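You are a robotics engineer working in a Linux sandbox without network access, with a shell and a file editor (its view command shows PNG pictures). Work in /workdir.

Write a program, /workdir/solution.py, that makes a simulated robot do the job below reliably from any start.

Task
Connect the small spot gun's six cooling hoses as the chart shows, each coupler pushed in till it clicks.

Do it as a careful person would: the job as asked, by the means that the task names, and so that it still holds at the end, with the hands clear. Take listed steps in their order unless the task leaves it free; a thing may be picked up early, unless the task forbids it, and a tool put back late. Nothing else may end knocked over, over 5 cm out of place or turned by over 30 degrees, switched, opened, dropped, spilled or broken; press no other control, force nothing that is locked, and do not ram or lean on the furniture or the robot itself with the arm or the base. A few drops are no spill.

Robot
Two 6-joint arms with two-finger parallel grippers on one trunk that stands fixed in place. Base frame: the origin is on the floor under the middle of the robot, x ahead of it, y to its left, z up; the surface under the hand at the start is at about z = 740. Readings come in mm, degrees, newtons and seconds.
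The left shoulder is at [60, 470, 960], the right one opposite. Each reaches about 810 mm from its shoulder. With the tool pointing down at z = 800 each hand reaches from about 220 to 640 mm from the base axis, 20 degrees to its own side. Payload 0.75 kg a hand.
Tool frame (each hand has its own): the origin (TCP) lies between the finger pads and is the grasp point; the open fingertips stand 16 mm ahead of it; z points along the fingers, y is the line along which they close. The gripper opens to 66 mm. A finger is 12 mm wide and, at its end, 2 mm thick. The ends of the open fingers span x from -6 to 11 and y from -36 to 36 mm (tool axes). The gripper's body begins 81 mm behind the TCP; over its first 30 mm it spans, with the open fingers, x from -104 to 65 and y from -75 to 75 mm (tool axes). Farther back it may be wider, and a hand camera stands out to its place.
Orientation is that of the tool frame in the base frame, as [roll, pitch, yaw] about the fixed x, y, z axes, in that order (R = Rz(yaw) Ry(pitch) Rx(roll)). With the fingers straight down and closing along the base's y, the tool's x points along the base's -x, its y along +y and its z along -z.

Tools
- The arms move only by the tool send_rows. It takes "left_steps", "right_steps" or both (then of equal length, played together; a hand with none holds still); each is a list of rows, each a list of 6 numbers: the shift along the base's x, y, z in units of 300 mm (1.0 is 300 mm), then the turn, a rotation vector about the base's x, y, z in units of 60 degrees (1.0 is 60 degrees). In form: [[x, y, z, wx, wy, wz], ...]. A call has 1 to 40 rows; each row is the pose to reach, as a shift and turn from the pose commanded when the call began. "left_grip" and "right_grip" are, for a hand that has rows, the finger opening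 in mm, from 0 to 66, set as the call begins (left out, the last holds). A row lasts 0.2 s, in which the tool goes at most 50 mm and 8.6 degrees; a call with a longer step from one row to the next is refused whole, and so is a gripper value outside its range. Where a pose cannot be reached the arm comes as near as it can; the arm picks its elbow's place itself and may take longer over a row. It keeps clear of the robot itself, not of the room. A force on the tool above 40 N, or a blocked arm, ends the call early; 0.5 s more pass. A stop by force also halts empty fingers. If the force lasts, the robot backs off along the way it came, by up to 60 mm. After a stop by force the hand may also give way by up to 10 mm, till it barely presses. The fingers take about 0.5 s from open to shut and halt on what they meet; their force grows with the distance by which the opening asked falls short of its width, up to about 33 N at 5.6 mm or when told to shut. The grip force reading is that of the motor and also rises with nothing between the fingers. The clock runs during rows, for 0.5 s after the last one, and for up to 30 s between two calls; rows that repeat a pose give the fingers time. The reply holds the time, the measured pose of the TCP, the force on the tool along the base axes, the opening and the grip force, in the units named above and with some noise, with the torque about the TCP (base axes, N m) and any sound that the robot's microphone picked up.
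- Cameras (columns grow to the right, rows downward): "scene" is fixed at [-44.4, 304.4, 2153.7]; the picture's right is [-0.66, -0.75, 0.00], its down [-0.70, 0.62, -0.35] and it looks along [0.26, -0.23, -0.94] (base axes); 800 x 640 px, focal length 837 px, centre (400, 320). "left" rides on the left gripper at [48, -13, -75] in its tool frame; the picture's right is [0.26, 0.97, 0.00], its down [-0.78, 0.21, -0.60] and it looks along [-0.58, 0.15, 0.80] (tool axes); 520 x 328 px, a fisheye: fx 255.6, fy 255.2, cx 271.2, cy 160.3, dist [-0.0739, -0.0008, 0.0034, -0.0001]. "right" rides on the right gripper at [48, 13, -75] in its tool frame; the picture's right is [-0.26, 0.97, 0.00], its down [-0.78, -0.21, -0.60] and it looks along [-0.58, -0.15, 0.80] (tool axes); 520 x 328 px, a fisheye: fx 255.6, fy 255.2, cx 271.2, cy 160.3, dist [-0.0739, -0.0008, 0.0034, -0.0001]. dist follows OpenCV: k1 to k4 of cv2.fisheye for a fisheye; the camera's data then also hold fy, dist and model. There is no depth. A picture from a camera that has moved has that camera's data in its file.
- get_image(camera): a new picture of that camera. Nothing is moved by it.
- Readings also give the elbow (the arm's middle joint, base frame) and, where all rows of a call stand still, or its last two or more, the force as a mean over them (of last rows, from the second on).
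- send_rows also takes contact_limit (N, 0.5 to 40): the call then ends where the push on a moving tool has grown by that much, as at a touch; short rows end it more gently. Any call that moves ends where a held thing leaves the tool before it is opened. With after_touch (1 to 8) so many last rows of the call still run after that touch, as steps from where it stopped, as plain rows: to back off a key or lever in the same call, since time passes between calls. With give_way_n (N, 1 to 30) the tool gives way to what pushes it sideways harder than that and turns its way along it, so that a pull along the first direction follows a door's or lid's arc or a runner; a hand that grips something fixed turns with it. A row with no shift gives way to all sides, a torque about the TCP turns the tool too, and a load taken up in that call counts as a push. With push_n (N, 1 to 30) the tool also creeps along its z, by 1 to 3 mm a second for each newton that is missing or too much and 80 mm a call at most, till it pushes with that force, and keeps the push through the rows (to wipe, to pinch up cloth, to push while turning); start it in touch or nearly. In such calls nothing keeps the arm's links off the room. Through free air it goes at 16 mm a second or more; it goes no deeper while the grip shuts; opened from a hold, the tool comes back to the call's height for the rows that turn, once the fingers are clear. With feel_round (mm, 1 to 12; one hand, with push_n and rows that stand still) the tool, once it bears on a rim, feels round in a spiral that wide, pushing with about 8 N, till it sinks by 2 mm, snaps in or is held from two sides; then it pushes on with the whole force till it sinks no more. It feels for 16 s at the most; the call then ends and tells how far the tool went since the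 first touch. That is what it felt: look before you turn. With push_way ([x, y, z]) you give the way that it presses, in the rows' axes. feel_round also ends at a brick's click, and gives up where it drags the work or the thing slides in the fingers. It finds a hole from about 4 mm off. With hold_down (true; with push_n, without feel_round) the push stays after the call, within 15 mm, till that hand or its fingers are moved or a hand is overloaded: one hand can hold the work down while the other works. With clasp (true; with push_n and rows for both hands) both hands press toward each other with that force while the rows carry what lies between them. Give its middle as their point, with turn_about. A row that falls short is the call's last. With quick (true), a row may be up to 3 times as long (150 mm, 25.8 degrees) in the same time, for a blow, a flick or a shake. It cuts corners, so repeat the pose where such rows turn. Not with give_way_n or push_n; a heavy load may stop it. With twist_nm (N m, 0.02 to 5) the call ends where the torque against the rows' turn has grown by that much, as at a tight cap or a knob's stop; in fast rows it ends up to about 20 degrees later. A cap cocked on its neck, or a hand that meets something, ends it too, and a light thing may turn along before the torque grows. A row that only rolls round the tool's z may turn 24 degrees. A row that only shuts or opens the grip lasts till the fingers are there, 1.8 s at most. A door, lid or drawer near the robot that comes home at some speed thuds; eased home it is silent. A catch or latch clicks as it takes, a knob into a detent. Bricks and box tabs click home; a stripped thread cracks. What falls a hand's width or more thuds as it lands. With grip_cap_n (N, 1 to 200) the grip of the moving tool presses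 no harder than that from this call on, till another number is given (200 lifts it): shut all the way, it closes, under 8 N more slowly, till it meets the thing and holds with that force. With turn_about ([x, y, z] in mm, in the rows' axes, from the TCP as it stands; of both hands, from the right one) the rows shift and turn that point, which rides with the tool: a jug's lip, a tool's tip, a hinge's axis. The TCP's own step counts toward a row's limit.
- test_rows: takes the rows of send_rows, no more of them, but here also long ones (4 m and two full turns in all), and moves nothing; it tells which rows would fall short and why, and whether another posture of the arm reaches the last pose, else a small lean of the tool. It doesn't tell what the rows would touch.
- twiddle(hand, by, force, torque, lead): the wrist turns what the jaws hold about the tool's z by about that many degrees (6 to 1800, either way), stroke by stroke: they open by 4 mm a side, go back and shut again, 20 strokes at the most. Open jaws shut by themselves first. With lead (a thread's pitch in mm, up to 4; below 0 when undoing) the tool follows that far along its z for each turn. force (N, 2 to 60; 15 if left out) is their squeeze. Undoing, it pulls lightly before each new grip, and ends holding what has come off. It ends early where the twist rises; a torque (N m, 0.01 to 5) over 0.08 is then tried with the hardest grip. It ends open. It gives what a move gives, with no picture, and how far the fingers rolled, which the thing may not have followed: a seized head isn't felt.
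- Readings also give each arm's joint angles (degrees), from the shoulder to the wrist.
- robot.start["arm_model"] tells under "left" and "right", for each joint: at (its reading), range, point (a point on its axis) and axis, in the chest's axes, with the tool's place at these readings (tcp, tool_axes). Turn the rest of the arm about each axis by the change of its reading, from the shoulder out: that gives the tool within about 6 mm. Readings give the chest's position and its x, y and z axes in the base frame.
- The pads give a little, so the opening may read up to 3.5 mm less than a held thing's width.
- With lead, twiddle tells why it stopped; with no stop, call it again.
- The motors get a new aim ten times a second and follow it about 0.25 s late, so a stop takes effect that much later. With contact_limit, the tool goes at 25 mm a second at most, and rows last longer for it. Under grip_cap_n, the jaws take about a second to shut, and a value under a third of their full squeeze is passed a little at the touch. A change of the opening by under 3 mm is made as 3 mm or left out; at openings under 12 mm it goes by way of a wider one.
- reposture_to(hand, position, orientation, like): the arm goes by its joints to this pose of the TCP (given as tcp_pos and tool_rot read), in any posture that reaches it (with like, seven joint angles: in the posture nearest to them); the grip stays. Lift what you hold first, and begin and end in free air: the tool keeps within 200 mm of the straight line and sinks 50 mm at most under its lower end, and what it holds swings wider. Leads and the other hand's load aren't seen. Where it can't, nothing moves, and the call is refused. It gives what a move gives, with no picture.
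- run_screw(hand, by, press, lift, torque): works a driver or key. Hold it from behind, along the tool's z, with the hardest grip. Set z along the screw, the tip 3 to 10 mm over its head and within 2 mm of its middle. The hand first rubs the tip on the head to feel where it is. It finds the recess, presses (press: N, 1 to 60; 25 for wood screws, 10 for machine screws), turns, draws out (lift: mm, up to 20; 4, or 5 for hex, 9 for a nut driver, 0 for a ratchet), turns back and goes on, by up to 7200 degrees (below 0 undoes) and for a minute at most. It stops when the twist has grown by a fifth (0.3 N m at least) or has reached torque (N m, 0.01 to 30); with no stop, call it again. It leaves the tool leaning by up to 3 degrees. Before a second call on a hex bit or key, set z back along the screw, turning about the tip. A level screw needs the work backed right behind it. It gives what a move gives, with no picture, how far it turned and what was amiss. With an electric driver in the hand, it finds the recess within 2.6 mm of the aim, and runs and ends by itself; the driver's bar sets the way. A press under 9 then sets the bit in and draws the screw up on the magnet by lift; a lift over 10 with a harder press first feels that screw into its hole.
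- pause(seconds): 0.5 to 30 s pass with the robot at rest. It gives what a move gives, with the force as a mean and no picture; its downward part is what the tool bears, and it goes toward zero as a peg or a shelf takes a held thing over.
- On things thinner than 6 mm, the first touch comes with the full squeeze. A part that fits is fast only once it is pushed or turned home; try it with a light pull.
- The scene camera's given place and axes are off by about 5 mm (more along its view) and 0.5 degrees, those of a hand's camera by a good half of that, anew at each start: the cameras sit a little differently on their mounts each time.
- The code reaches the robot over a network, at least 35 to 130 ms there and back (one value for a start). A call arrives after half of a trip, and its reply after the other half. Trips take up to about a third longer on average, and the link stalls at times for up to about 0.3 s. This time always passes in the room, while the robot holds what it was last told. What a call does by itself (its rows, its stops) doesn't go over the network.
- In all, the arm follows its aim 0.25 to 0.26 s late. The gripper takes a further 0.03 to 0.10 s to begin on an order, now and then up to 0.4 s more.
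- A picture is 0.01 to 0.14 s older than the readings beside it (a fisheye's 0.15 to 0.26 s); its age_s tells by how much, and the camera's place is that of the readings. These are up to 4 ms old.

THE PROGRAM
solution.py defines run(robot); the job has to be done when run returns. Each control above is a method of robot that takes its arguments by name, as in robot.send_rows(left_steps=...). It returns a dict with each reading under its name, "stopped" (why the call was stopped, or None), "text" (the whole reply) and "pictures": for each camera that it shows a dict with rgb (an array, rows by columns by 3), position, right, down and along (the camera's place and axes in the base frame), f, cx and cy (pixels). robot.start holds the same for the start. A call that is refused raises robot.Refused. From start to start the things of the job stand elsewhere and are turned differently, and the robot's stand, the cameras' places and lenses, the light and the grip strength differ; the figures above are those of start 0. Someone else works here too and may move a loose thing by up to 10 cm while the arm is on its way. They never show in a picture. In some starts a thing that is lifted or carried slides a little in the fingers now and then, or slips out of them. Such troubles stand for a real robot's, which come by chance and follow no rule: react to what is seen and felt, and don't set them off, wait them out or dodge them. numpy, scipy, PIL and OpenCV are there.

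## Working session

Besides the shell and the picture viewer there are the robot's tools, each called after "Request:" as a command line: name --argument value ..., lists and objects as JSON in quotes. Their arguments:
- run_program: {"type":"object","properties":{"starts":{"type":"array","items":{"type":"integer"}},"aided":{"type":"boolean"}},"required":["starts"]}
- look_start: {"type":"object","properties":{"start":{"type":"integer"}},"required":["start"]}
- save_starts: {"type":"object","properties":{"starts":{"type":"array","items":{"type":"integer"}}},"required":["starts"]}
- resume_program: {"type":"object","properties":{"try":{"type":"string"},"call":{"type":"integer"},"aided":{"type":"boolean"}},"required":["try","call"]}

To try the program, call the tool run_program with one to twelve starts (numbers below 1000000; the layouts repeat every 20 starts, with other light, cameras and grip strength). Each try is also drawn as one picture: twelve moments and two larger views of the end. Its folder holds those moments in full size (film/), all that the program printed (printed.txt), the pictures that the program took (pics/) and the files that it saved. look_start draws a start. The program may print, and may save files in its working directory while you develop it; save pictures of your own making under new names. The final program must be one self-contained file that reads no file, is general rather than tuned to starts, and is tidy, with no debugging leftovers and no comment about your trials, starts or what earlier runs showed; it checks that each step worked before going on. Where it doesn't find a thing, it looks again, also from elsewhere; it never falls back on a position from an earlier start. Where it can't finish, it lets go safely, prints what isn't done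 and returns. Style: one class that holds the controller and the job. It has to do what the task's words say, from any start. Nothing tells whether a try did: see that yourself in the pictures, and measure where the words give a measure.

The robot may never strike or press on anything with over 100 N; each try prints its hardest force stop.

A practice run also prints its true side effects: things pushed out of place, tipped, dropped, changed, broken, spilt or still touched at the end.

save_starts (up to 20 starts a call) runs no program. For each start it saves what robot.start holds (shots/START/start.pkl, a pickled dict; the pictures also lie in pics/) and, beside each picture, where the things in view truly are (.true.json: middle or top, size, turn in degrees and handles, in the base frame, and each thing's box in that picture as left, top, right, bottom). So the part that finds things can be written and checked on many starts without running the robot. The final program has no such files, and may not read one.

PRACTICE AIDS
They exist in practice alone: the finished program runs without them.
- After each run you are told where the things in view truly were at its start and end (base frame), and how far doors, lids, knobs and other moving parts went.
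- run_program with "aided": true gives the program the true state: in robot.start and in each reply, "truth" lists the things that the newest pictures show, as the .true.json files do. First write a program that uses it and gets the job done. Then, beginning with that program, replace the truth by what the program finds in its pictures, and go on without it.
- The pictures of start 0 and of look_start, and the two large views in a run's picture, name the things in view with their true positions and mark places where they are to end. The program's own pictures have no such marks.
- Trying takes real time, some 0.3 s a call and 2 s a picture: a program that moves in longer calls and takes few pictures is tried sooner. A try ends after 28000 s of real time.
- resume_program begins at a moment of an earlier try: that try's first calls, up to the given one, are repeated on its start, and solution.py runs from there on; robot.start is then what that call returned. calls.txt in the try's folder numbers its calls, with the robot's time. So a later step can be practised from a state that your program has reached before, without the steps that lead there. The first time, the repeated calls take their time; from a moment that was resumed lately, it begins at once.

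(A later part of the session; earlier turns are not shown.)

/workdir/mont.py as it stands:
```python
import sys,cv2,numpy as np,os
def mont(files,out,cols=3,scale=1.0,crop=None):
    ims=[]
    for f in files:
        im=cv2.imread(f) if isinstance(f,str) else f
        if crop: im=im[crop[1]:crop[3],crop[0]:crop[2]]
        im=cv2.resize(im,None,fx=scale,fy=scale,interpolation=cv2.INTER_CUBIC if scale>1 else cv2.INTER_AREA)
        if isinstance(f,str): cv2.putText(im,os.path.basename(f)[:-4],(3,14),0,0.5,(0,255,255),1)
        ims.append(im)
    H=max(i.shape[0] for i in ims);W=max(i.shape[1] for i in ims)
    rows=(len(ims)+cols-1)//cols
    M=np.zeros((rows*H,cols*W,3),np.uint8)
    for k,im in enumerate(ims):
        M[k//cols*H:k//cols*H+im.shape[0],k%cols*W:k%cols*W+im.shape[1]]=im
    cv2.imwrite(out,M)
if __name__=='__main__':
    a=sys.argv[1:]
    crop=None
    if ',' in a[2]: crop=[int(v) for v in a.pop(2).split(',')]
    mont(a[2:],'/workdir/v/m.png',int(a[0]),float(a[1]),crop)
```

Request:
run_program --starts '[0,1]'

```text
start 0: the program ran to its end; ended at 211 s after 127 calls; force stops 5, the hardest at 40 N; side effects: none; picture: runs/016_start0/film.png
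truly, at the start (base frame, mm): blue cooling hose middle [222.0, -67.0, 745.0]; blue hose coupler middle [222.0, 183.0, 748.0], turned 0.0 degrees; blue hose coupler middle [221.0, -317.0, 748.0], turned 0.0 degrees; blue cooling hose middle [270.0, 31.0, 745.0]; blue hose coupler middle [269.0, 281.0, 748.0], turned 0.0 degrees; blue hose coupler middle [271.0, -220.0, 748.0], turned 0.0 degrees; blue cooling hose middle [326.0, -33.0, 745.0]; blue hose coupler middle [322.0, 217.0, 748.0], turned 1.0 degrees; blue hose coupler middle [330.0, -283.0, 748.0], turned 1.0 degrees; red cooling hose middle [348.0, 70.0, 745.0]; red hose coupler middle [349.0, 320.0, 748.0], turned 0.0 degrees; red hose coupler middle [348.0, -180.0, 748.0], turned 0.0 degrees; red cooling hose middle [399.0, -112.0, 747.0]; red hose coupler middle [468.0, 127.0, 749.0], turned -110.0 degrees; red hose coupler middle [356.0, -358.0, 748.0], turned -7.0 degrees; red cooling hose middle [429.0, 132.0, 745.0]
truly, at the end (base frame, mm): blue cooling hose middle [222.0, -67.0, 745.0]; blue hose coupler middle [222.0, 183.0, 748.0], turned 0.0 degrees; blue hose coupler middle [221.0, -317.0, 748.0], turned 0.0 degrees; blue cooling hose middle [270.0, 31.0, 745.0]; blue hose coupler middle [269.0, 281.0, 748.0], turned 0.0 degrees; blue hose coupler middle [271.0, -220.0, 749.0], turned 0.0 degrees; blue cooling hose middle [326.0, -33.0, 745.0]; blue hose coupler middle [322.0, 217.0, 748.0], turned 1.0 degrees; blue hose coupler middle [330.0, -283.0, 748.0], turned 1.0 degrees; red cooling hose middle [344.0, 73.0, 745.0]; red hose coupler middle [350.0, 323.0, 749.0], turned 179.0 degrees; red hose coupler middle [348.0, -177.0, 749.0], turned 5.0 degrees; red cooling hose middle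 [345.0, -125.0, 777.0]; red hose coupler middle [472.0, -54.0, 802.0], turned -93.0 degrees; red hose coupler middle [470.0, -191.0, 802.0], turned 99.0 degrees; red cooling hose middle [375.0, 134.0, 748.0]
-15.3  -0.1  -0.5]
   tip [-13.    0.2   0.1] [-10.8, -12.8, 1.7]
   tip [-10.1  -0.2  -0. ] [-9.5, -11.6, 2.1]
   tip [-6.8 -0.1 -0.6] [-11.8, -14.3, 1.0]
   tip [-4.6  0.5 -0.1] [-12.5, -13.8, 0.1]
   tip [-2.  -0.4  0.3] [-13.1, -14.0, 1.2]
   tip [0.5 0.8 0.7] [-12.8, -14.2, 1.2]
   press 0 [ 3.9 -1.1  0.2] [-12.7, -15.1, 1.2] 
   press 3 [ 6.7 -0.2  0.6] [-18.7, -17.9, 4.0] 
   press 6 [ 9.6 -0.5  0.5] [-18.0, -17.0, 4.1] 
   press 9 [10.  -0.4  0.3] [-28.0, -23.9, 5.8] 
   !! 164.0 right ['stopped in row 2 (right hand): the force on the tool passed its limit at 40 N (the readings are from after the stop); the commanded pose is now the measured one']
   press 14 [10.8 -0.2  0.1] [0.5, 0.9, 1.2] 
   !! 165.3 right ['stopped in row 2 (right hand): the force on the tool passed its limit at 40 N (the readings are from after the stop); the commanded pose is now the measured one']
   press 22 [11.3 -0.3  0. ] [-0.3, -0.9, 0.0] 
   !! 166.6 right ['stopped in row 3 (right hand): the force on the tool passed its limit at 40 N (the readings are from after the stop); the commanded pose is now the measured one']
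   press 30 [13.2 -0.2  0. ] [0.2, 0.9, -0.9] 
   !! 168.0 right ['stopped in row 3 (right hand): the force on the tool passed its limit at 40 N (the readings are from after the stop); the commanded pose is now the measured one']
   press 38 [17.9 -0.6  0.6] [1.1, 1.0, 1.8] SNAP
  blue [-47, -34, -34, -34] [[((208, 178), 0.86), ((208, -321), 0.8)], [((307, 212), 0.85), ((316, -286), 0.8)], [((254, 276), 0.86), ((258, -223), 0.83)]] 
  red [-73, -60, -59, -57] [['D', '5'], [((334, 318), 0.95), ((334, -179), 0.88)], [((406, 376), 0.94), ((437, -119), 0.85)]] 
== 4 t=177 real=232 (42, 'left', 'red', array([405.5, 375.5]), 'yaw', 88, 'behind', 0, 'tilt', 20, 'gc', 0, '->', None, array([277.3, 357.2]))
  hover: reg [20.1 -9.4 -2.8] 0.84 fit [18.9 -2.9 -4.3] [0.  2.1 2.6] 0.91
  near: fit [18.2 -0.8 -3.4] [0.  1.9 2.7] 0.81
   at [ 2.5 -0.4  5.8] [2.1, 0.6, 5.1]
   at [ 1.  -0.2  1.8] [-7.1, 1.2, 5.7]
   at [ 0.5 -0.5  1.1] [-13.6, 3.8, 10.2]
  width 15.5 33.0
  blue [-46, -34, -34, -34] [[((208, 178), 0.85), ((208, -321), 0.8)], [((307, 212), 0.85), ((316, -286), 0.81)], [((258, -223), 0.83), ((254, 276), 0.85)]] 
  red [-72, -58, -57, -57] [['D', '5'], [((274, 364), 0.93), ((438, -105), 0.9)], [((334, 318), 0.95), ((334, -179), 0.89)]] 
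== 5 t=211 real=273 (17, 'left', 'red', array([273.5, 363.5]), 'yaw', 112, 'behind', 0, 'tilt', 20, 'gc', 0, '->', 'B', 0)

start 1: the program ran to its end; ended at 339 s after 252 calls; force stops 10, the hardest at 40 N; side effects: none; picture: runs/016_start1/film.png
truly, at the start (base frame, mm): blue cooling hose middle [221.0, -20.0, 745.0]; blue hose coupler middle [229.0, 230.0, 748.0], turned -2.0 degrees; blue hose coupler middle [213.0, -270.0, 748.0], turned -2.0 degrees; blue cooling hose middle [287.0, 53.0, 745.0]; blue hose coupler middle [293.0, 303.0, 748.0], turned -1.0 degrees; blue hose coupler middle [282.0, -197.0, 748.0], turned -1.0 degrees; blue cooling hose middle [302.0, -81.0, 745.0]; blue hose coupler middle [316.0, 168.0, 748.0], turned -3.0 degrees; blue hose coupler middle [288.0, -331.0, 748.0], turned -3.0 degrees; red cooling hose middle [356.0, 68.0, 745.0]; red hose coupler middle [356.0, 318.0, 748.0], turned 0.0 degrees; red hose coupler middle [356.0, -182.0, 748.0], turned 0.0 degrees; red cooling hose middle [398.0, -69.0, 745.0]; red hose coupler middle [388.0, 180.0, 748.0], turned 3.0 degrees; red hose coupler middle [408.0, -319.0, 748.0], turned 3.0 degrees; red cooling hose middle [469.0, 143.0, 745.0]
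truly, at the end (base frame, mm): blue cooling hose middle [221.0, -20.0, 745.0]; blue hose coupler middle [229.0, 230.0, 748.0], turned -2.0 degrees; blue hose coupler middle [213.0, -270.0, 748.0], turned -2.0 degrees; blue cooling hose middle [287.0, 53.0, 745.0]; blue hose coupler middle [293.0, 303.0, 748.0], turned -1.0 degrees; blue hose coupler middle [282.0, -197.0, 748.0], turned -1.0 degrees; blue cooling hose middle [301.0, -81.0, 745.0]; blue hose coupler middle [316.0, 168.0, 748.0], turned -3.0 degrees; blue hose coupler middle [288.0, -331.0, 748.0], turned -3.0 degrees; red cooling hose middle [343.0, -34.0, 762.0]; red hose coupler middle [341.0, 203.0, 749.0], turned -10.0 degrees; red hose coupler middle [472.0, -191.0, 803.0], turned -8.0 degrees; red cooling hose middle [354.0, 101.0, 776.0]; red hose coupler middle [472.0, 220.0, 802.0], turned -88.0 degrees; red hose coupler middle [472.0, -18.0, 802.0], turned -89.0 degrees; red cooling hose middle [469.0, 143.0, 745.0]
 0.1] 0.64 socket [ -6.8 -12.3  -5. ] [ 0.7  3.  -5.8] 96 tip [-13.9  -1.5  -0.6]
   tip [-11.5  -0.3  -0.4] [-11.7, -11.8, 1.5]
   tip [-8.8  0.3 -0.8] [-12.7, -12.5, 2.4]
   tip [-6.8  0.4  0.3] [-11.3, -12.2, 1.9]
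   tip [-5.3  0.6 -0. ] [-12.4, -12.6, 1.5]
   tip [-3.2 -1.   0. ] [-9.4, -8.8, 2.9]
   tip [-1.7 -0.1 -0.6] [-12.1, -10.9, 2.5]
   tip [ 0.7  1.2 -0.4] [-12.9, -12.3, 2.1]
   press 0 [ 1.7  0.8 -0.2] [-14.4, -11.2, 3.5] 
   press 3 [2.8 1.7 0.4] [-15.3, -9.2, 2.8] 
   press 6 [5.1 2.5 1. ] [-16.9, -11.2, 2.0] 
   press 9 [7.3 3.  1.1] [-18.2, -8.7, 2.2] 
   press 14 [9.5 3.  1. ] [-20.2, -6.8, 4.3] 
   press 22 [15.3  4.1  1.1] [-24.3, -6.0, 3.2] SNAP
  blue [-29, -18, -18, -17] [[((238, 233), 0.83), ((221, -266), 0.78)], [((302, 306), 0.84), ((290, -194), 0.78)], [((296, -328), 0.78)]] 
  red [-39, -38, -24, -23] [['B', '4'], [((365, 322), 0.94), ((364, -178), 0.91)], [((524, 394), 0.85)]] 
== 4 t=292 real=414 (49, 'right', 'red', array([ 364., -178.]), 'yaw', -90, 'behind', 0, 'tilt', 20, 'gc', 0, '->', 'D', 0)
  hover: reg [ -8.8 -19.4  -3.9] 0.86 fit [ -8.  -13.1  -2.5] [-0.  -2.9 -6.5] 0.87
  near: fit [ -7.7 -11.5  -2.3] [-0.  -3.  -6.1] 0.81
   at [-2.2  0.3  6.3] [2.4, 4.1, 4.0]
   at [ 0.3 -0.2  1.4] [2.7, 3.7, 3.5]
   at [ 0.5 -0.3  1. ] [-1.1, -0.9, 6.6]
  width 15.6 32.8
  sight: slip [-2.4 -0.4  1. ] [-0.  -0.3 -0.7] 0.63 socket [ -8.4 -16.6  -3.7] [ 1.4  2.9 -7.1] 73 tip [-29.5  -2.8   9.6]
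  sight: slip [-2.5 -0.5  1.3] [ 0.   1.1 -1. ] 0.63 socket [ -9.  -14.6  -2.8] [ 1.4  2.9 -7.1] 97 tip [-14.   -4.2  -2. ]
   tip [-10.5   0.4  -0.6] [-8.2, -7.6, 2.5]
   tip [-8.3 -0.8 -0.3] [-8.9, -7.3, 3.3]
   tip [-4.5 -0.5  0.5] [-10.8, -8.4, 1.9]
   tip [-2.1  1.2  0.3] [-11.3, -8.8, 1.5]
   tip [-1.1 -0.  -0.5] [-9.1, -8.1, 3.1]
   press 0 [ 3.  -0.   0.5] [-10.9, -8.6, 1.5] 
   press 3 [ 4.8  1.6 -0.4] [-12.8, -6.9, 0.5] 
   press 6 [ 6.7  1.9 -0.2] [-16.4, -7.3, 0.3] 
   press 9 [ 8.8  2.1 -0.2] [-18.6, -7.9, 1.6] 
   press 14 [10.6  2.4 -0.4] [-24.2, -8.5, 1.0] 
   press 22 [12.1  2.8 -0.7] [-30.2, -8.1, 2.4] 
   press 30 [16.8  3.3 -0.7] [-36.2, -7.9, -2.5] SNAP
  blue [-31, -20, -20, -19] [[((238, 233), 0.83), ((221, -266), 0.78)], [((302, 306), 0.84), ((290, -194), 0.78)], [((296, -328), 0.79)]] 
  red [-32, -27, -21, -20] [['B', '4'], ['D', ((350, 205), 0.67)], [((524, 394), 0.85)]] 
== 5 t=339 real=484 (50, 'left', 'red', array([340.5, 149.5]), 'yaw', 79, 'behind', 50, 'tilt', 20, 'gc', 23, '->', None, array([387.9,  74.3]))
```

```bash
cd /workdir && ls runs | tail -3 && for d in $(ls -d runs/* | tail -2); do cat $d/printed.txt | grep -v '^   tip\|^   at'; done
```

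```text
015_start0
016_start0
016_start1
gun [470.5  88.  802. ] 0.25 0.76837546
left fingers [-0.   1.6  3.4] 0.88
left socket [14.1  8.6 -2.8] [-0.8  1.5  2.2] 120.0
right fingers [ 1.7 -1.3  1.7] 0.82
right socket [ 5.5  4.4 -5.6] [ 2.2  2.7 -0.3] 134.0
  blue [-56, -44, -44, -44] [[((254, 276), 0.85), ((258, -223), 0.81)], [((208, 178), 0.85), ((208, -321), 0.8)], [((307, 212), 0.84), ((316, -286), 0.81)]] 
  red [-66, -52, -52, -52] [[((333, 314), 0.94), ((334, -182), 0.88)], [((405, 376), 0.93), ((436, -118), 0.85)], [((452, 123), 0.9), ((342, -360), 0.87)]] 
== 1 t=30 real=25 (11, 'right', 'red', array([ 342.5, -360.5]), 'yaw', -97, 'behind', 0, 'tilt', 20, 'gc', 0, '->', 'D', 0)
  hover: reg [ 3.5  6.4 -5.6] 0.91 fit [  3.    5.5 -11.2] [ 0.   0.  -1.4] 0.88
  near: fit [ 5.   3.6 -8.5] [ 0.   0.2 -1.6] 0.83
  width 15.5 32.8
  sight: slip [-0.8 -0.5  0.5] [ 0.   1.9 -0.7] 0.7 socket [ 7.3  2.5 -3. ] [ 2.3  2.3 -0.8] 95 tip [-31.3  -1.5   8.8]
  sight: slip [-0.9 -0.7  0.6] [-0.   1.9 -0.8] 0.65 socket [ 8.2  1.9 -3. ] [ 2.5  2.4 -0.8] 116 tip [-16.   -0.4  -1.6]
   press 0 [ 1.7  0.3 -0.4] [-9.9, -7.5, 0.5] 
   press 3 [ 5.3 -0.4  0.1] [-11.0, -8.3, 2.3] 
   press 6 [ 8.5 -0.9 -0.2] [-14.6, -8.4, 2.8] 
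   press 9 [11.3 -0.9 -0.1] [-22.1, -12.6, 1.5] 
   press 14 [13.  -0.8 -0.1] [-30.2, -15.8, 3.6] 
   press 22 [14.5 -1.1 -0. ] [-34.6, -12.9, 4.4] 
   !! 70.5 right ['stopped in row 2 (right hand): the force on the tool passed its limit at 40 N (the readings are from after the stop); the commanded pose is now the measured one']
   press 30 [17.2 -1.2  0. ] [7.2, 4.7, 0.2] SNAP
  blue [-49, -37, -37, -37] [[((254, 276), 0.86), ((258, -223), 0.81)], [((208, 178), 0.86), ((208, -321), 0.8)], [((308, 212), 0.85), ((316, -286), 0.8)]] 
  red [-65, -55, -53, -52] [['D', ((468, 118), 0.83)], [((406, 376), 0.94), ((436, -119), 0.85)], [((333, 315), 0.94), ((335, -181), 0.75)]] 
== 2 t=79 real=97 (37, 'right', 'red', array([396.4,  47.2]), 'yaw', 37, 'behind', 95, 'tilt', 20, 'gc', 8, '->', None, array([347.9, -95.1]))
  hover: reg [17.2 10.  -7.1] 0.95 fit [17.4  9.8 -7.5] [-0.  -0.  -0.6] 1.0
  near: fit [18.9  7.8 -6. ] [-0. -0. -0.] 1.0
  width 6.1 26.7
  blue [-43, -37, -31, -31] [[((208, 178), 0.85), ((208, -321), 0.81)], [((307, 212), 0.85), ((316, -286), 0.8)], [((254, 276), 0.85), ((258, -224), 0.59)]] 
  red [-71, -57, -57, -57] [[((334, 318), 0.95), ((334, -179), 0.88)], ['D', ((398, -4), 0.88)], [((406, 376), 0.94), ((437, -119), 0.86)]] 
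== 3 t=114 real=146 (0, 'right', 'red', array([397.5,  -4. ]), 'yaw', 16, 'behind', 0, 'tilt', 20, 'gc', 0, '->', '5', 0)
  hover: reg [12.1  5.9 -6.5] 0.82 fit [11.   4.7 -5.3] [ 0.   2.7 -0.2] 0.89
  near: fit [11.4  4.5 -3. ] [-0.   2.5 -0.5] 0.81
  width 15.5 32.8
  sight: slip [-0.7 -0.4 -0.7] [-0.  -1.1  0.3] 0.74 socket [ 7.2  4.2 -4.6] [2.1 2.7 0.1] 107 tip [-27.1   0.5  18.5]
  sight: slip [-0.8 -0.6 -0.8] [-0.  -0.5  0.3] 0.71 socket [ 8.1  3.9 -3.7] [2.4 2.7 0. ] 126 tip [-13.4  -0.1  -2. ]
   press 0 [ 3.9  0.1 -0.8] [-9.1, -10.8, 1.1] 
   press 3 [ 4.3  0.4 -0.9] [-21.0, -18.6, 5.6] 
   press 6 [ 4.4  0.4 -0.9] [-24.9, -20.6, 4.3] 
   press 9 [ 4.6  0.4 -0.9] [-25.9, -20.2, 5.6] 
  sight: slip [-1.4 -0.4 -0.2] [ 0.  -1.7 -0.2] 0.65 socket [ 8.6  3.7 -4.1] [2.6 3.  0.5] 128 tip [-25.9   0.2   2. ]
  sight: slip [-1.4 -0.3 -0.5] [ 0.  -2.  -0.3] 0.72 socket [ 9.   4.  -3.6] [2.7 3.  0.6] 133 tip [-15.3  -0.1  -0.5]
   press 0 [ 3.9 -1.1  0.2] [-12.7, -15.1, 1.2] 
   press 3 [ 6.7 -0.2  0.6] [-18.7, -17.9, 4.0] 
   press 6 [ 9.6 -0.5  0.5] [-18.0, -17.0, 4.1] 
   press 9 [10.  -0.4  0.3] [-28.0, -23.9, 5.8] 
   !! 164.0 right ['stopped in row 2 (right hand): the force on the tool passed its limit at 40 N (the readings are from after the stop); the commanded pose is now the measured one']
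   press 14 [10.8 -0.2  0.1] [0.5, 0.9, 1.2] 
   !! 165.3 right ['stopped in row 2 (right hand): the force on the tool passed its limit at 40 N (the readings are from after the stop); the commanded pose is now the measured one']
   press 22 [11.3 -0.3  0. ] [-0.3, -0.9, 0.0] 
   !! 166.6 right ['stopped in row 3 (right hand): the force on the tool passed its limit at 40 N (the readings are from after the stop); the commanded pose is now the measured one']
   press 30 [13.2 -0.2  0. ] [0.2, 0.9, -0.9] 
   !! 168.0 right ['stopped in row 3 (right hand): the force on the tool passed its limit at 40 N (the readings are from after the stop); the commanded pose is now the measured one']
   press 38 [17.9 -0.6  0.6] [1.1, 1.0, 1.8] SNAP
  blue [-47, -34, -34, -34] [[((208, 178), 0.86), ((208, -321), 0.8)], [((307, 212), 0.85), ((316, -286), 0.8)], [((254, 276), 0.86), ((258, -223), 0.83)]] 
  red [-73, -60, -59, -57] [['D', '5'], [((334, 318), 0.95), ((334, -179), 0.88)], [((406, 376), 0.94), ((437, -119), 0.85)]] 
== 4 t=177 real=232 (42, 'left', 'red', array([405.5, 375.5]), 'yaw', 88, 'behind', 0, 'tilt', 20, 'gc', 0, '->', None, array([277.3, 357.2]))
  hover: reg [20.1 -9.4 -2.8] 0.84 fit [18.9 -2.9 -4.3] [0.  2.1 2.6] 0.91
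  near: fit [18.2 -0.8 -3.4] [0.  1.9 2.7] 0.81
  width 15.5 33.0
  blue [-46, -34, -34, -34] [[((208, 178), 0.85), ((208, -321), 0.8)], [((307, 212), 0.85), ((316, -286), 0.81)], [((258, -223), 0.83), ((254, 276), 0.85)]] 
  red [-72, -58, -57, -57] [['D', '5'], [((274, 364), 0.93), ((438, -105), 0.9)], [((334, 318), 0.95), ((334, -179), 0.89)]] 
== 5 t=211 real=273 (17, 'left', 'red', array([273.5, 363.5]), 'yaw', 112, 'behind', 0, 'tilt', 20, 'gc', 0, '->', 'B', 0)
gun [495.  94. 802.] 0.0 0.69684464
left fingers [ 5.  -3.4 -9.4] 0.58
left socket [ -4.8 -21.7  -0.7] [ 3.7 -0.6 -1.9] 87.0
right fingers [ 1.   0.2 -2.3] 0.66
right socket [-10.1 -20.3  -5.1] [ 1.6  2.5 -6.7] 164.0
  blue [-51, -40, -40, -39] [[((302, 306), 0.86), ((290, -194), 0.78)], [((238, 233), 0.83), ((221, -266), 0.78)], [((324, 171), 0.82), ((296, -328), 0.8)]] 
  red [-49, -36, -36, -35] [[((365, 322), 0.94), ((364, -178), 0.91)], [((398, 182), 0.88), ((416, -316), 0.89)], [((432, -98), 0.88), ((524, 394), 0.85)]] 
== 1 t=30 real=27 (34, 'left', 'red', array([397.5, 182.5]), 'yaw', 92, 'behind', 0, 'tilt', 12, 'gc', 2, '->', 'B', 0)
  hover: reg [-2.8 -7.7 -0.7] 0.81 fit [-5.7 -4.6 -6.3] [-0.  -3.  -4.9] 0.8
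  near: fit [-9.8 -4.7 -6.1] [-0.  -4.4 -6.2] 0.77
  width 15.4 33.3
  sight: slip [-0.6  2.5 -3.4] [ 0.   0.7 -0.8] 0.64 socket [ -7.3 -15.6  -1.5] [ 2.3 -1.3 -5.8] 128 tip [-25.2  -3.9   7.8]
  sight: slip [ 0.   3.1 -3.8] [-0.   0.3 -0.8] 0.69 socket [ -8.2 -15.3  -2. ] [ 2.3 -1.4 -6. ] 116 tip [-14.5   1.6  -0.6]
   press 0 [ 3.6 -0.2  3.1] [-5.1, 3.0, -5.7] 
   press 3 [ 3.9 -1.6  5. ] [-19.2, 7.9, -3.6] 
   press 6 [ 4.  -1.7  5.1] [-16.3, 2.1, -1.0] 
   press 9 [ 4.  -2.   5.1] [-25.9, 9.6, -1.5] 
  sight: slip [-0.   2.7 -4.1] [-0.  -0.4 -1. ] 0.65 socket [ -8.3 -16.4  -2. ] [ 2.2 -1.7 -6.1] 127 tip [-23.    1.3   2.6]
  sight: slip [ 0.1  2.9 -3.9] [-0.   0.  -0.9] 0.67 socket [ -7.7 -15.5  -1.9] [ 2.3 -1.7 -6.2] 118 tip [-13.3  -0.8  -1.2]
   press 0 [2.3 0.9 0.7] [-2.9, 1.2, -8.5] 
   press 3 [ 3.  -0.   3.3] [-14.0, 5.6, -6.8] 
   press 6 [ 3.1 -0.   3.9] [-21.1, 9.6, -4.6] 
   press 9 [ 3.4 -0.7  4.8] [-24.0, 9.0, -2.6] 
  sight: slip [-0.   3.1 -3.9] [-0.   0.1 -0.8] 0.67 socket [ -8.  -16.1  -1.9] [ 2.1 -1.9 -6.3] 128 tip [-23.2   1.    1.5]
  sight: slip [ 0.1  2.8 -3.9] [-0.   0.2 -0.8] 0.67 socket [ -7.8 -15.3  -2.9] [ 2.2 -1.9 -6.3] 123 tip [-16.1  -0.5  -0.7]
   press 0 [ 2.8 -0.6 -0.5] [-12.1, 8.7, 1.0] 
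   press 3 [ 3.2 -0.9 -1.3] [-20.6, 9.1, 3.8] 
   press 6 [ 3.4 -0.9 -1.4] [-18.7, 6.2, 6.9] 
   press 9 [ 3.5 -1.  -1.5] [-32.1, 14.6, 5.5] 
  sight: slip [-0.1  2.9 -3.8] [-0.  -0.9 -0.7] 0.69 socket [ -8.  -16.7  -1.9] [ 2.  -1.9 -6.3] 127 tip [-23.3   0.7  -0.6]
  sight: slip [-0.6  3.  -3.7] [-0.  -0.4 -0.7] 0.68 socket [ -7.1 -14.6  -2.5] [ 2.1 -2.  -6.5] 118 tip [-14.7  -2.    1.4]
   press 0 [ 1.8 -0.7 -1.5] [-15.8, 9.3, 2.5] 
   press 3 [ 1.8 -1.  -1.6] [-11.8, 5.3, 3.0] 
   press 6 [ 1.9 -1.  -1.7] [-25.8, 12.5, 3.3] 
  sight: slip [-0.6  2.8 -4. ] [-0.  -0.1 -0.7] 0.68 socket [ -8.1 -16.5  -2.2] [ 2.  -2.2 -6.4] 127 tip [-23.1   2.3  -0.8]
  sight: slip [-0.3  2.7 -3.7] [-0.  -0.  -0.6] 0.69 socket [ -7.2 -15.4  -2.4] [ 2.1 -2.2 -6.5] 118 tip [-15.1  -1.5   0.5]
   press 0 [ 2.8 -0.1 -0.5] [-13.3, 9.1, 2.9] 
   press 3 [ 5.4  1.3 -1.1] [-18.4, 12.1, 2.1] 
   press 6 [ 6.7  1.6 -1.1] [-19.8, 10.4, 4.0] 
   press 9 [ 9.   2.  -1.4] [-27.7, 14.3, 4.1] 
   !! 136.2 left ['stopped in row 2 (left hand): the force on the tool passed its limit at 40 N (the readings are from after the stop); the commanded pose is now the measured one']
   press 14 [10.   2.3 -2.1] [3.1, -1.8, 3.4] 
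   !! 137.6 left ['stopped in row 3 (left hand): the force on the tool passed its limit at 40 N (the readings are from after the stop); the commanded pose is now the measured one']
   press 22 [10.8  2.1 -2.3] [2.2, -2.7, 4.2] 
   !! 138.8 left ['stopped in row 3 (left hand): the force on the tool passed its limit at 40 N (the readings are from after the stop); the commanded pose is now the measured one']
   press 30 [11.8  2.5 -2.1] [2.7, -2.0, 3.1] 
   !! 139.9 left ['stopped in row 3 (left hand): the force on the tool passed its limit at 40 N (the readings are from after the stop); the commanded pose is now the measured one']
   press 38 [13.3  2.5 -2. ] [2.7, -2.2, 3.2] 
   !! 141.0 left ['stopped in row 3 (left hand): the force on the tool passed its limit at 40 N (the readings are from after the stop); the commanded pose is now the measured one']
   press 46 [15.   2.7 -2. ] [3.9, -1.9, 3.6] 
  sight: slip [-2.9  2.6 -4.2] [-0.  -2.3 -1.3] 0.73 socket [ -7.3 -16.4  -2. ] [ 2.  -2.2 -6.5] 125 tip [-25.5   0.7   2.1]
  sight: slip [-3.3  2.7 -3.9] [-0.  -2.3 -1.4] 0.69 socket [ -6.9 -14.3  -2.8] [ 2.  -2.3 -6.5] 109 tip [-16.2  -0.9  -0.2]
   press 0 [ 1.6  1.3 -0.7] [-15.2, 10.9, 1.9] 
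   press 3 [ 1.6  1.2 -1.1] [-17.9, 10.9, 5.7] 
   press 6 [ 1.7  0.3 -1. ] [-21.0, 8.7, 4.7] 
  sight: slip [-2.8  2.9 -3.9] [-0.  -2.7 -1.3] 0.71 socket [ -6.8 -15.3  -2.3] [ 2.  -2.3 -6.6] 114 tip [-23.7   0.2  -0.7]
  FAILED
  blue [-50, -39, -39, -38] [[((302, 306), 0.84), ((290, -194), 0.78)], [((238, 233), 0.83), ((221, -266), 0.78)], [((324, 171), 0.82), ((296, -328), 0.79)]] 
  red [-46, -33, -32, -32] [[((365, 322), 0.94), ((364, -178), 0.91)], [((455, -322), 0.87), ((398, 174), 0.86)], [((432, -98), 0.87), ((524, 394), 0.85)]] 
== 2 t=178 real=252 (40, 'left', 'red', array([398., 174.]), 'yaw', 96, 'behind', 0, 'tilt', 12, 'gc', 22, '->', 'B', 0)
  hover: reg [-5.3 -5.2 -3.4] 0.81 fit [-6.7 -4.5 -6.9] [ 0.  -3.4 -5.4] 0.78
  near: fit [-10.2  -5.2  -7.2] [-0.  -4.8 -7. ] 0.75
  width 15.5 32.8
  sight: slip [-0.   2.8 -3.9] [-0.   1.5 -0.2] 0.66 socket [ -6.6 -15.   -2.2] [ 2.  -2.1 -6.3] 130 tip [-25.   -0.2   9.6]
  sight: slip [ 0.4  2.9 -3.9] [0.  1.4 0.2] 0.7 socket [ -7.3 -15.7  -1.9] [ 2.1 -2.1 -6.5] 118 tip [-14.2   2.2  -0.3]
   press 0 [ 2.4 -0.1  2.7] [-7.9, 5.3, 0.0] 
   press 3 [ 2.8 -1.5  3.7] [-21.2, 12.5, 0.4] 
   press 6 [ 2.9 -1.8  3.7] [-21.9, 8.7, 3.7] 
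  sight: slip [ 0.3  2.7 -3.8] [-0.   1.2 -0.3] 0.69 socket [ -7.8 -17.4  -1.6] [ 2.  -2.2 -6.5] 124 tip [-24.    0.7   0.8]
  sight: slip [ 0.3  2.9 -4.2] [ 0.   1.1 -0.1] 0.65 socket [ -7.2 -15.9  -2.3] [ 2.1 -2.2 -6.5] 122 tip [-14.1   0.    0.4]
   press 0 [2.6 1.4 0.1] [-11.4, 7.8, 1.9] 
   press 3 [ 5.4  2.7 -0.7] [-16.9, 10.5, 1.4] 
   press 6 [ 6.6  3.  -1.1] [-22.1, 13.3, 2.2] 
   press 9 [ 9.3  3.3 -1.3] [-22.4, 11.8, 1.6] 
   !! 231.4 left ['stopped in row 2 (left hand): the force on the tool passed its limit at 40 N (the readings are from after the stop); the commanded pose is now the measured one']
   press 14 [10.7  3.6 -2.9] [8.2, -6.5, 4.2] 
   !! 232.7 left ['stopped in row 3 (left hand): the force on the tool passed its limit at 40 N (the readings are from after the stop); the commanded pose is now the measured one']
   press 22 [11.7  3.6 -2.5] [3.7, -2.2, 4.0] 
   !! 233.8 left ['stopped in row 3 (left hand): the force on the tool passed its limit at 40 N (the readings are from after the stop); the commanded pose is now the measured one']
   press 30 [12.6  3.9 -2.6] [2.4, -2.8, 5.3] 
   !! 234.9 left ['stopped in row 3 (left hand): the force on the tool passed its limit at 40 N (the readings are from after the stop); the commanded pose is now the measured one']
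   press 38 [14.2  4.1 -2.4] [4.6, -2.0, 2.5] 
   !! 236.1 left ['stopped in row 4 (left hand): the force on the tool passed its limit at 40 N (the readings are from after the stop); the commanded pose is now the measured one']
   press 46 [18.7  4.4 -1.2] [2.6, 0.2, -1.3] SNAP
  blue [-50, -39, -39, -39] [[((302, 306), 0.85), ((290, -194), 0.78)], [((238, 233), 0.84), ((221, -266), 0.78)], [((324, 171), 0.82), ((296, -328), 0.79)]] 
  red [-48, -35, -34, -33] [['B', ((408, -190), 0.89)], [((365, 322), 0.94), ((364, -178), 0.92)], [((432, -98), 0.87), ((524, 394), 0.85)]] 
== 3 t=244 real=349 (6, 'right', 'red', array([ 408.5, -189.5]), 'yaw', -72, 'behind', 0, 'tilt', 12, 'gc', 3, '->', '4', 24)
  hover: reg [ -6.1 -14.3  -5.1] 0.86 fit [ -8.2 -10.3  -2.8] [-0.  -3.6 -6.7] 0.76
  near: fit [ -7.5 -10.5  -2.7] [-0.  -4.  -7.7] 0.83
  width 15.5 33.0
  sight: slip [-2.2 -0.3  1. ] [-0.   0.7  0.1] 0.65 socket [ -7.2 -13.6  -6.3] [ 0.6  3.  -5.7] 79 tip [-31.3 -13.3   9.2]
  sight: slip [-2.5 -0.4  1. ] [0.  0.8 0.1] 0.64 socket [ -6.8 -12.3  -5. ] [ 0.7  3.  -5.8] 96 tip [-13.9  -1.5  -0.6]
   press 0 [ 1.7  0.8 -0.2] [-14.4, -11.2, 3.5] 
   press 3 [2.8 1.7 0.4] [-15.3, -9.2, 2.8] 
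   press 6 [5.1 2.5 1. ] [-16.9, -11.2, 2.0] 
   press 9 [7.3 3.  1.1] [-18.2, -8.7, 2.2] 
   press 14 [9.5 3.  1. ] [-20.2, -6.8, 4.3] 
   press 22 [15.3  4.1  1.1] [-24.3, -6.0, 3.2] SNAP
  blue [-29, -18, -18, -17] [[((238, 233), 0.83), ((221, -266), 0.78)], [((302, 306), 0.84), ((290, -194), 0.78)], [((296, -328), 0.78)]] 
  red [-39, -38, -24, -23] [['B', '4'], [((365, 322), 0.94), ((364, -178), 0.91)], [((524, 394), 0.85)]] 
== 4 t=292 real=414 (49, 'right', 'red', array([ 364., -178.]), 'yaw', -90, 'behind', 0, 'tilt', 20, 'gc', 0, '->', 'D', 0)
  hover: reg [ -8.8 -19.4  -3.9] 0.86 fit [ -8.  -13.1  -2.5] [-0.  -2.9 -6.5] 0.87
  near: fit [ -7.7 -11.5  -2.3] [-0.  -3.  -6.1] 0.81
  width 15.6 32.8
  sight: slip [-2.4 -0.4  1. ] [-0.  -0.3 -0.7] 0.63 socket [ -8.4 -16.6  -3.7] [ 1.4  2.9 -7.1] 73 tip [-29.5  -2.8   9.6]
  sight: slip [-2.5 -0.5  1.3] [ 0.   1.1 -1. ] 0.63 socket [ -9.  -14.6  -2.8] [ 1.4  2.9 -7.1] 97 tip [-14.   -4.2  -2. ]
   press 0 [ 3.  -0.   0.5] [-10.9, -8.6, 1.5] 
   press 3 [ 4.8  1.6 -0.4] [-12.8, -6.9, 0.5] 
   press 6 [ 6.7  1.9 -0.2] [-16.4, -7.3, 0.3] 
   press 9 [ 8.8  2.1 -0.2] [-18.6, -7.9, 1.6] 
   press 14 [10.6  2.4 -0.4] [-24.2, -8.5, 1.0] 
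   press 22 [12.1  2.8 -0.7] [-30.2, -8.1, 2.4] 
   press 30 [16.8  3.3 -0.7] [-36.2, -7.9, -2.5] SNAP
  blue [-31, -20, -20, -19] [[((238, 233), 0.83), ((221, -266), 0.78)], [((302, 306), 0.84), ((290, -194), 0.78)], [((296, -328), 0.79)]] 
  red [-32, -27, -21, -20] [['B', '4'], ['D', ((350, 205), 0.67)], [((524, 394), 0.85)]] 
== 5 t=339 real=484 (50, 'left', 'red', array([340.5, 149.5]), 'yaw', 79, 'behind', 50, 'tilt', 20, 'gc', 23, '->', None, array([387.9,  74.3]))
```

```bash
cd /workdir && ls runs/016_start1 | head -40 && python3 mont.py 2 0.75 runs/016_start1/f00_001.jpg runs/016_start1/f00_002.jpg runs/016_start1/f01_004.jpg runs/016_start1/f01_006.jpg
```

```text
calls.txt
f00_001.jpg
f00_002.jpg
f01_003.jpg
f01_004.jpg
f01_005.jpg
f01_006.jpg
f01_007.jpg
f01_008.jpg
f01_009.jpg
f01_010.jpg
f01_011.jpg
f01_012.jpg
f01_013.jpg
f01_014.jpg
f01_015.jpg
f01_016.jpg
f01_017.jpg
f02_018.jpg
f02_019.jpg
f02_020.jpg
f02_021.jpg
f02_022.jpg
f02_023.jpg
f03_024.jpg
f03_025.jpg
f03_026.jpg
f03_027.jpg
f04_028.jpg
f04_029.jpg
f04_030.jpg
f04_031.jpg
film
film.png
log.pkl
pics
printed.txt
solution.py
state01.pkl
state02.pkl
```

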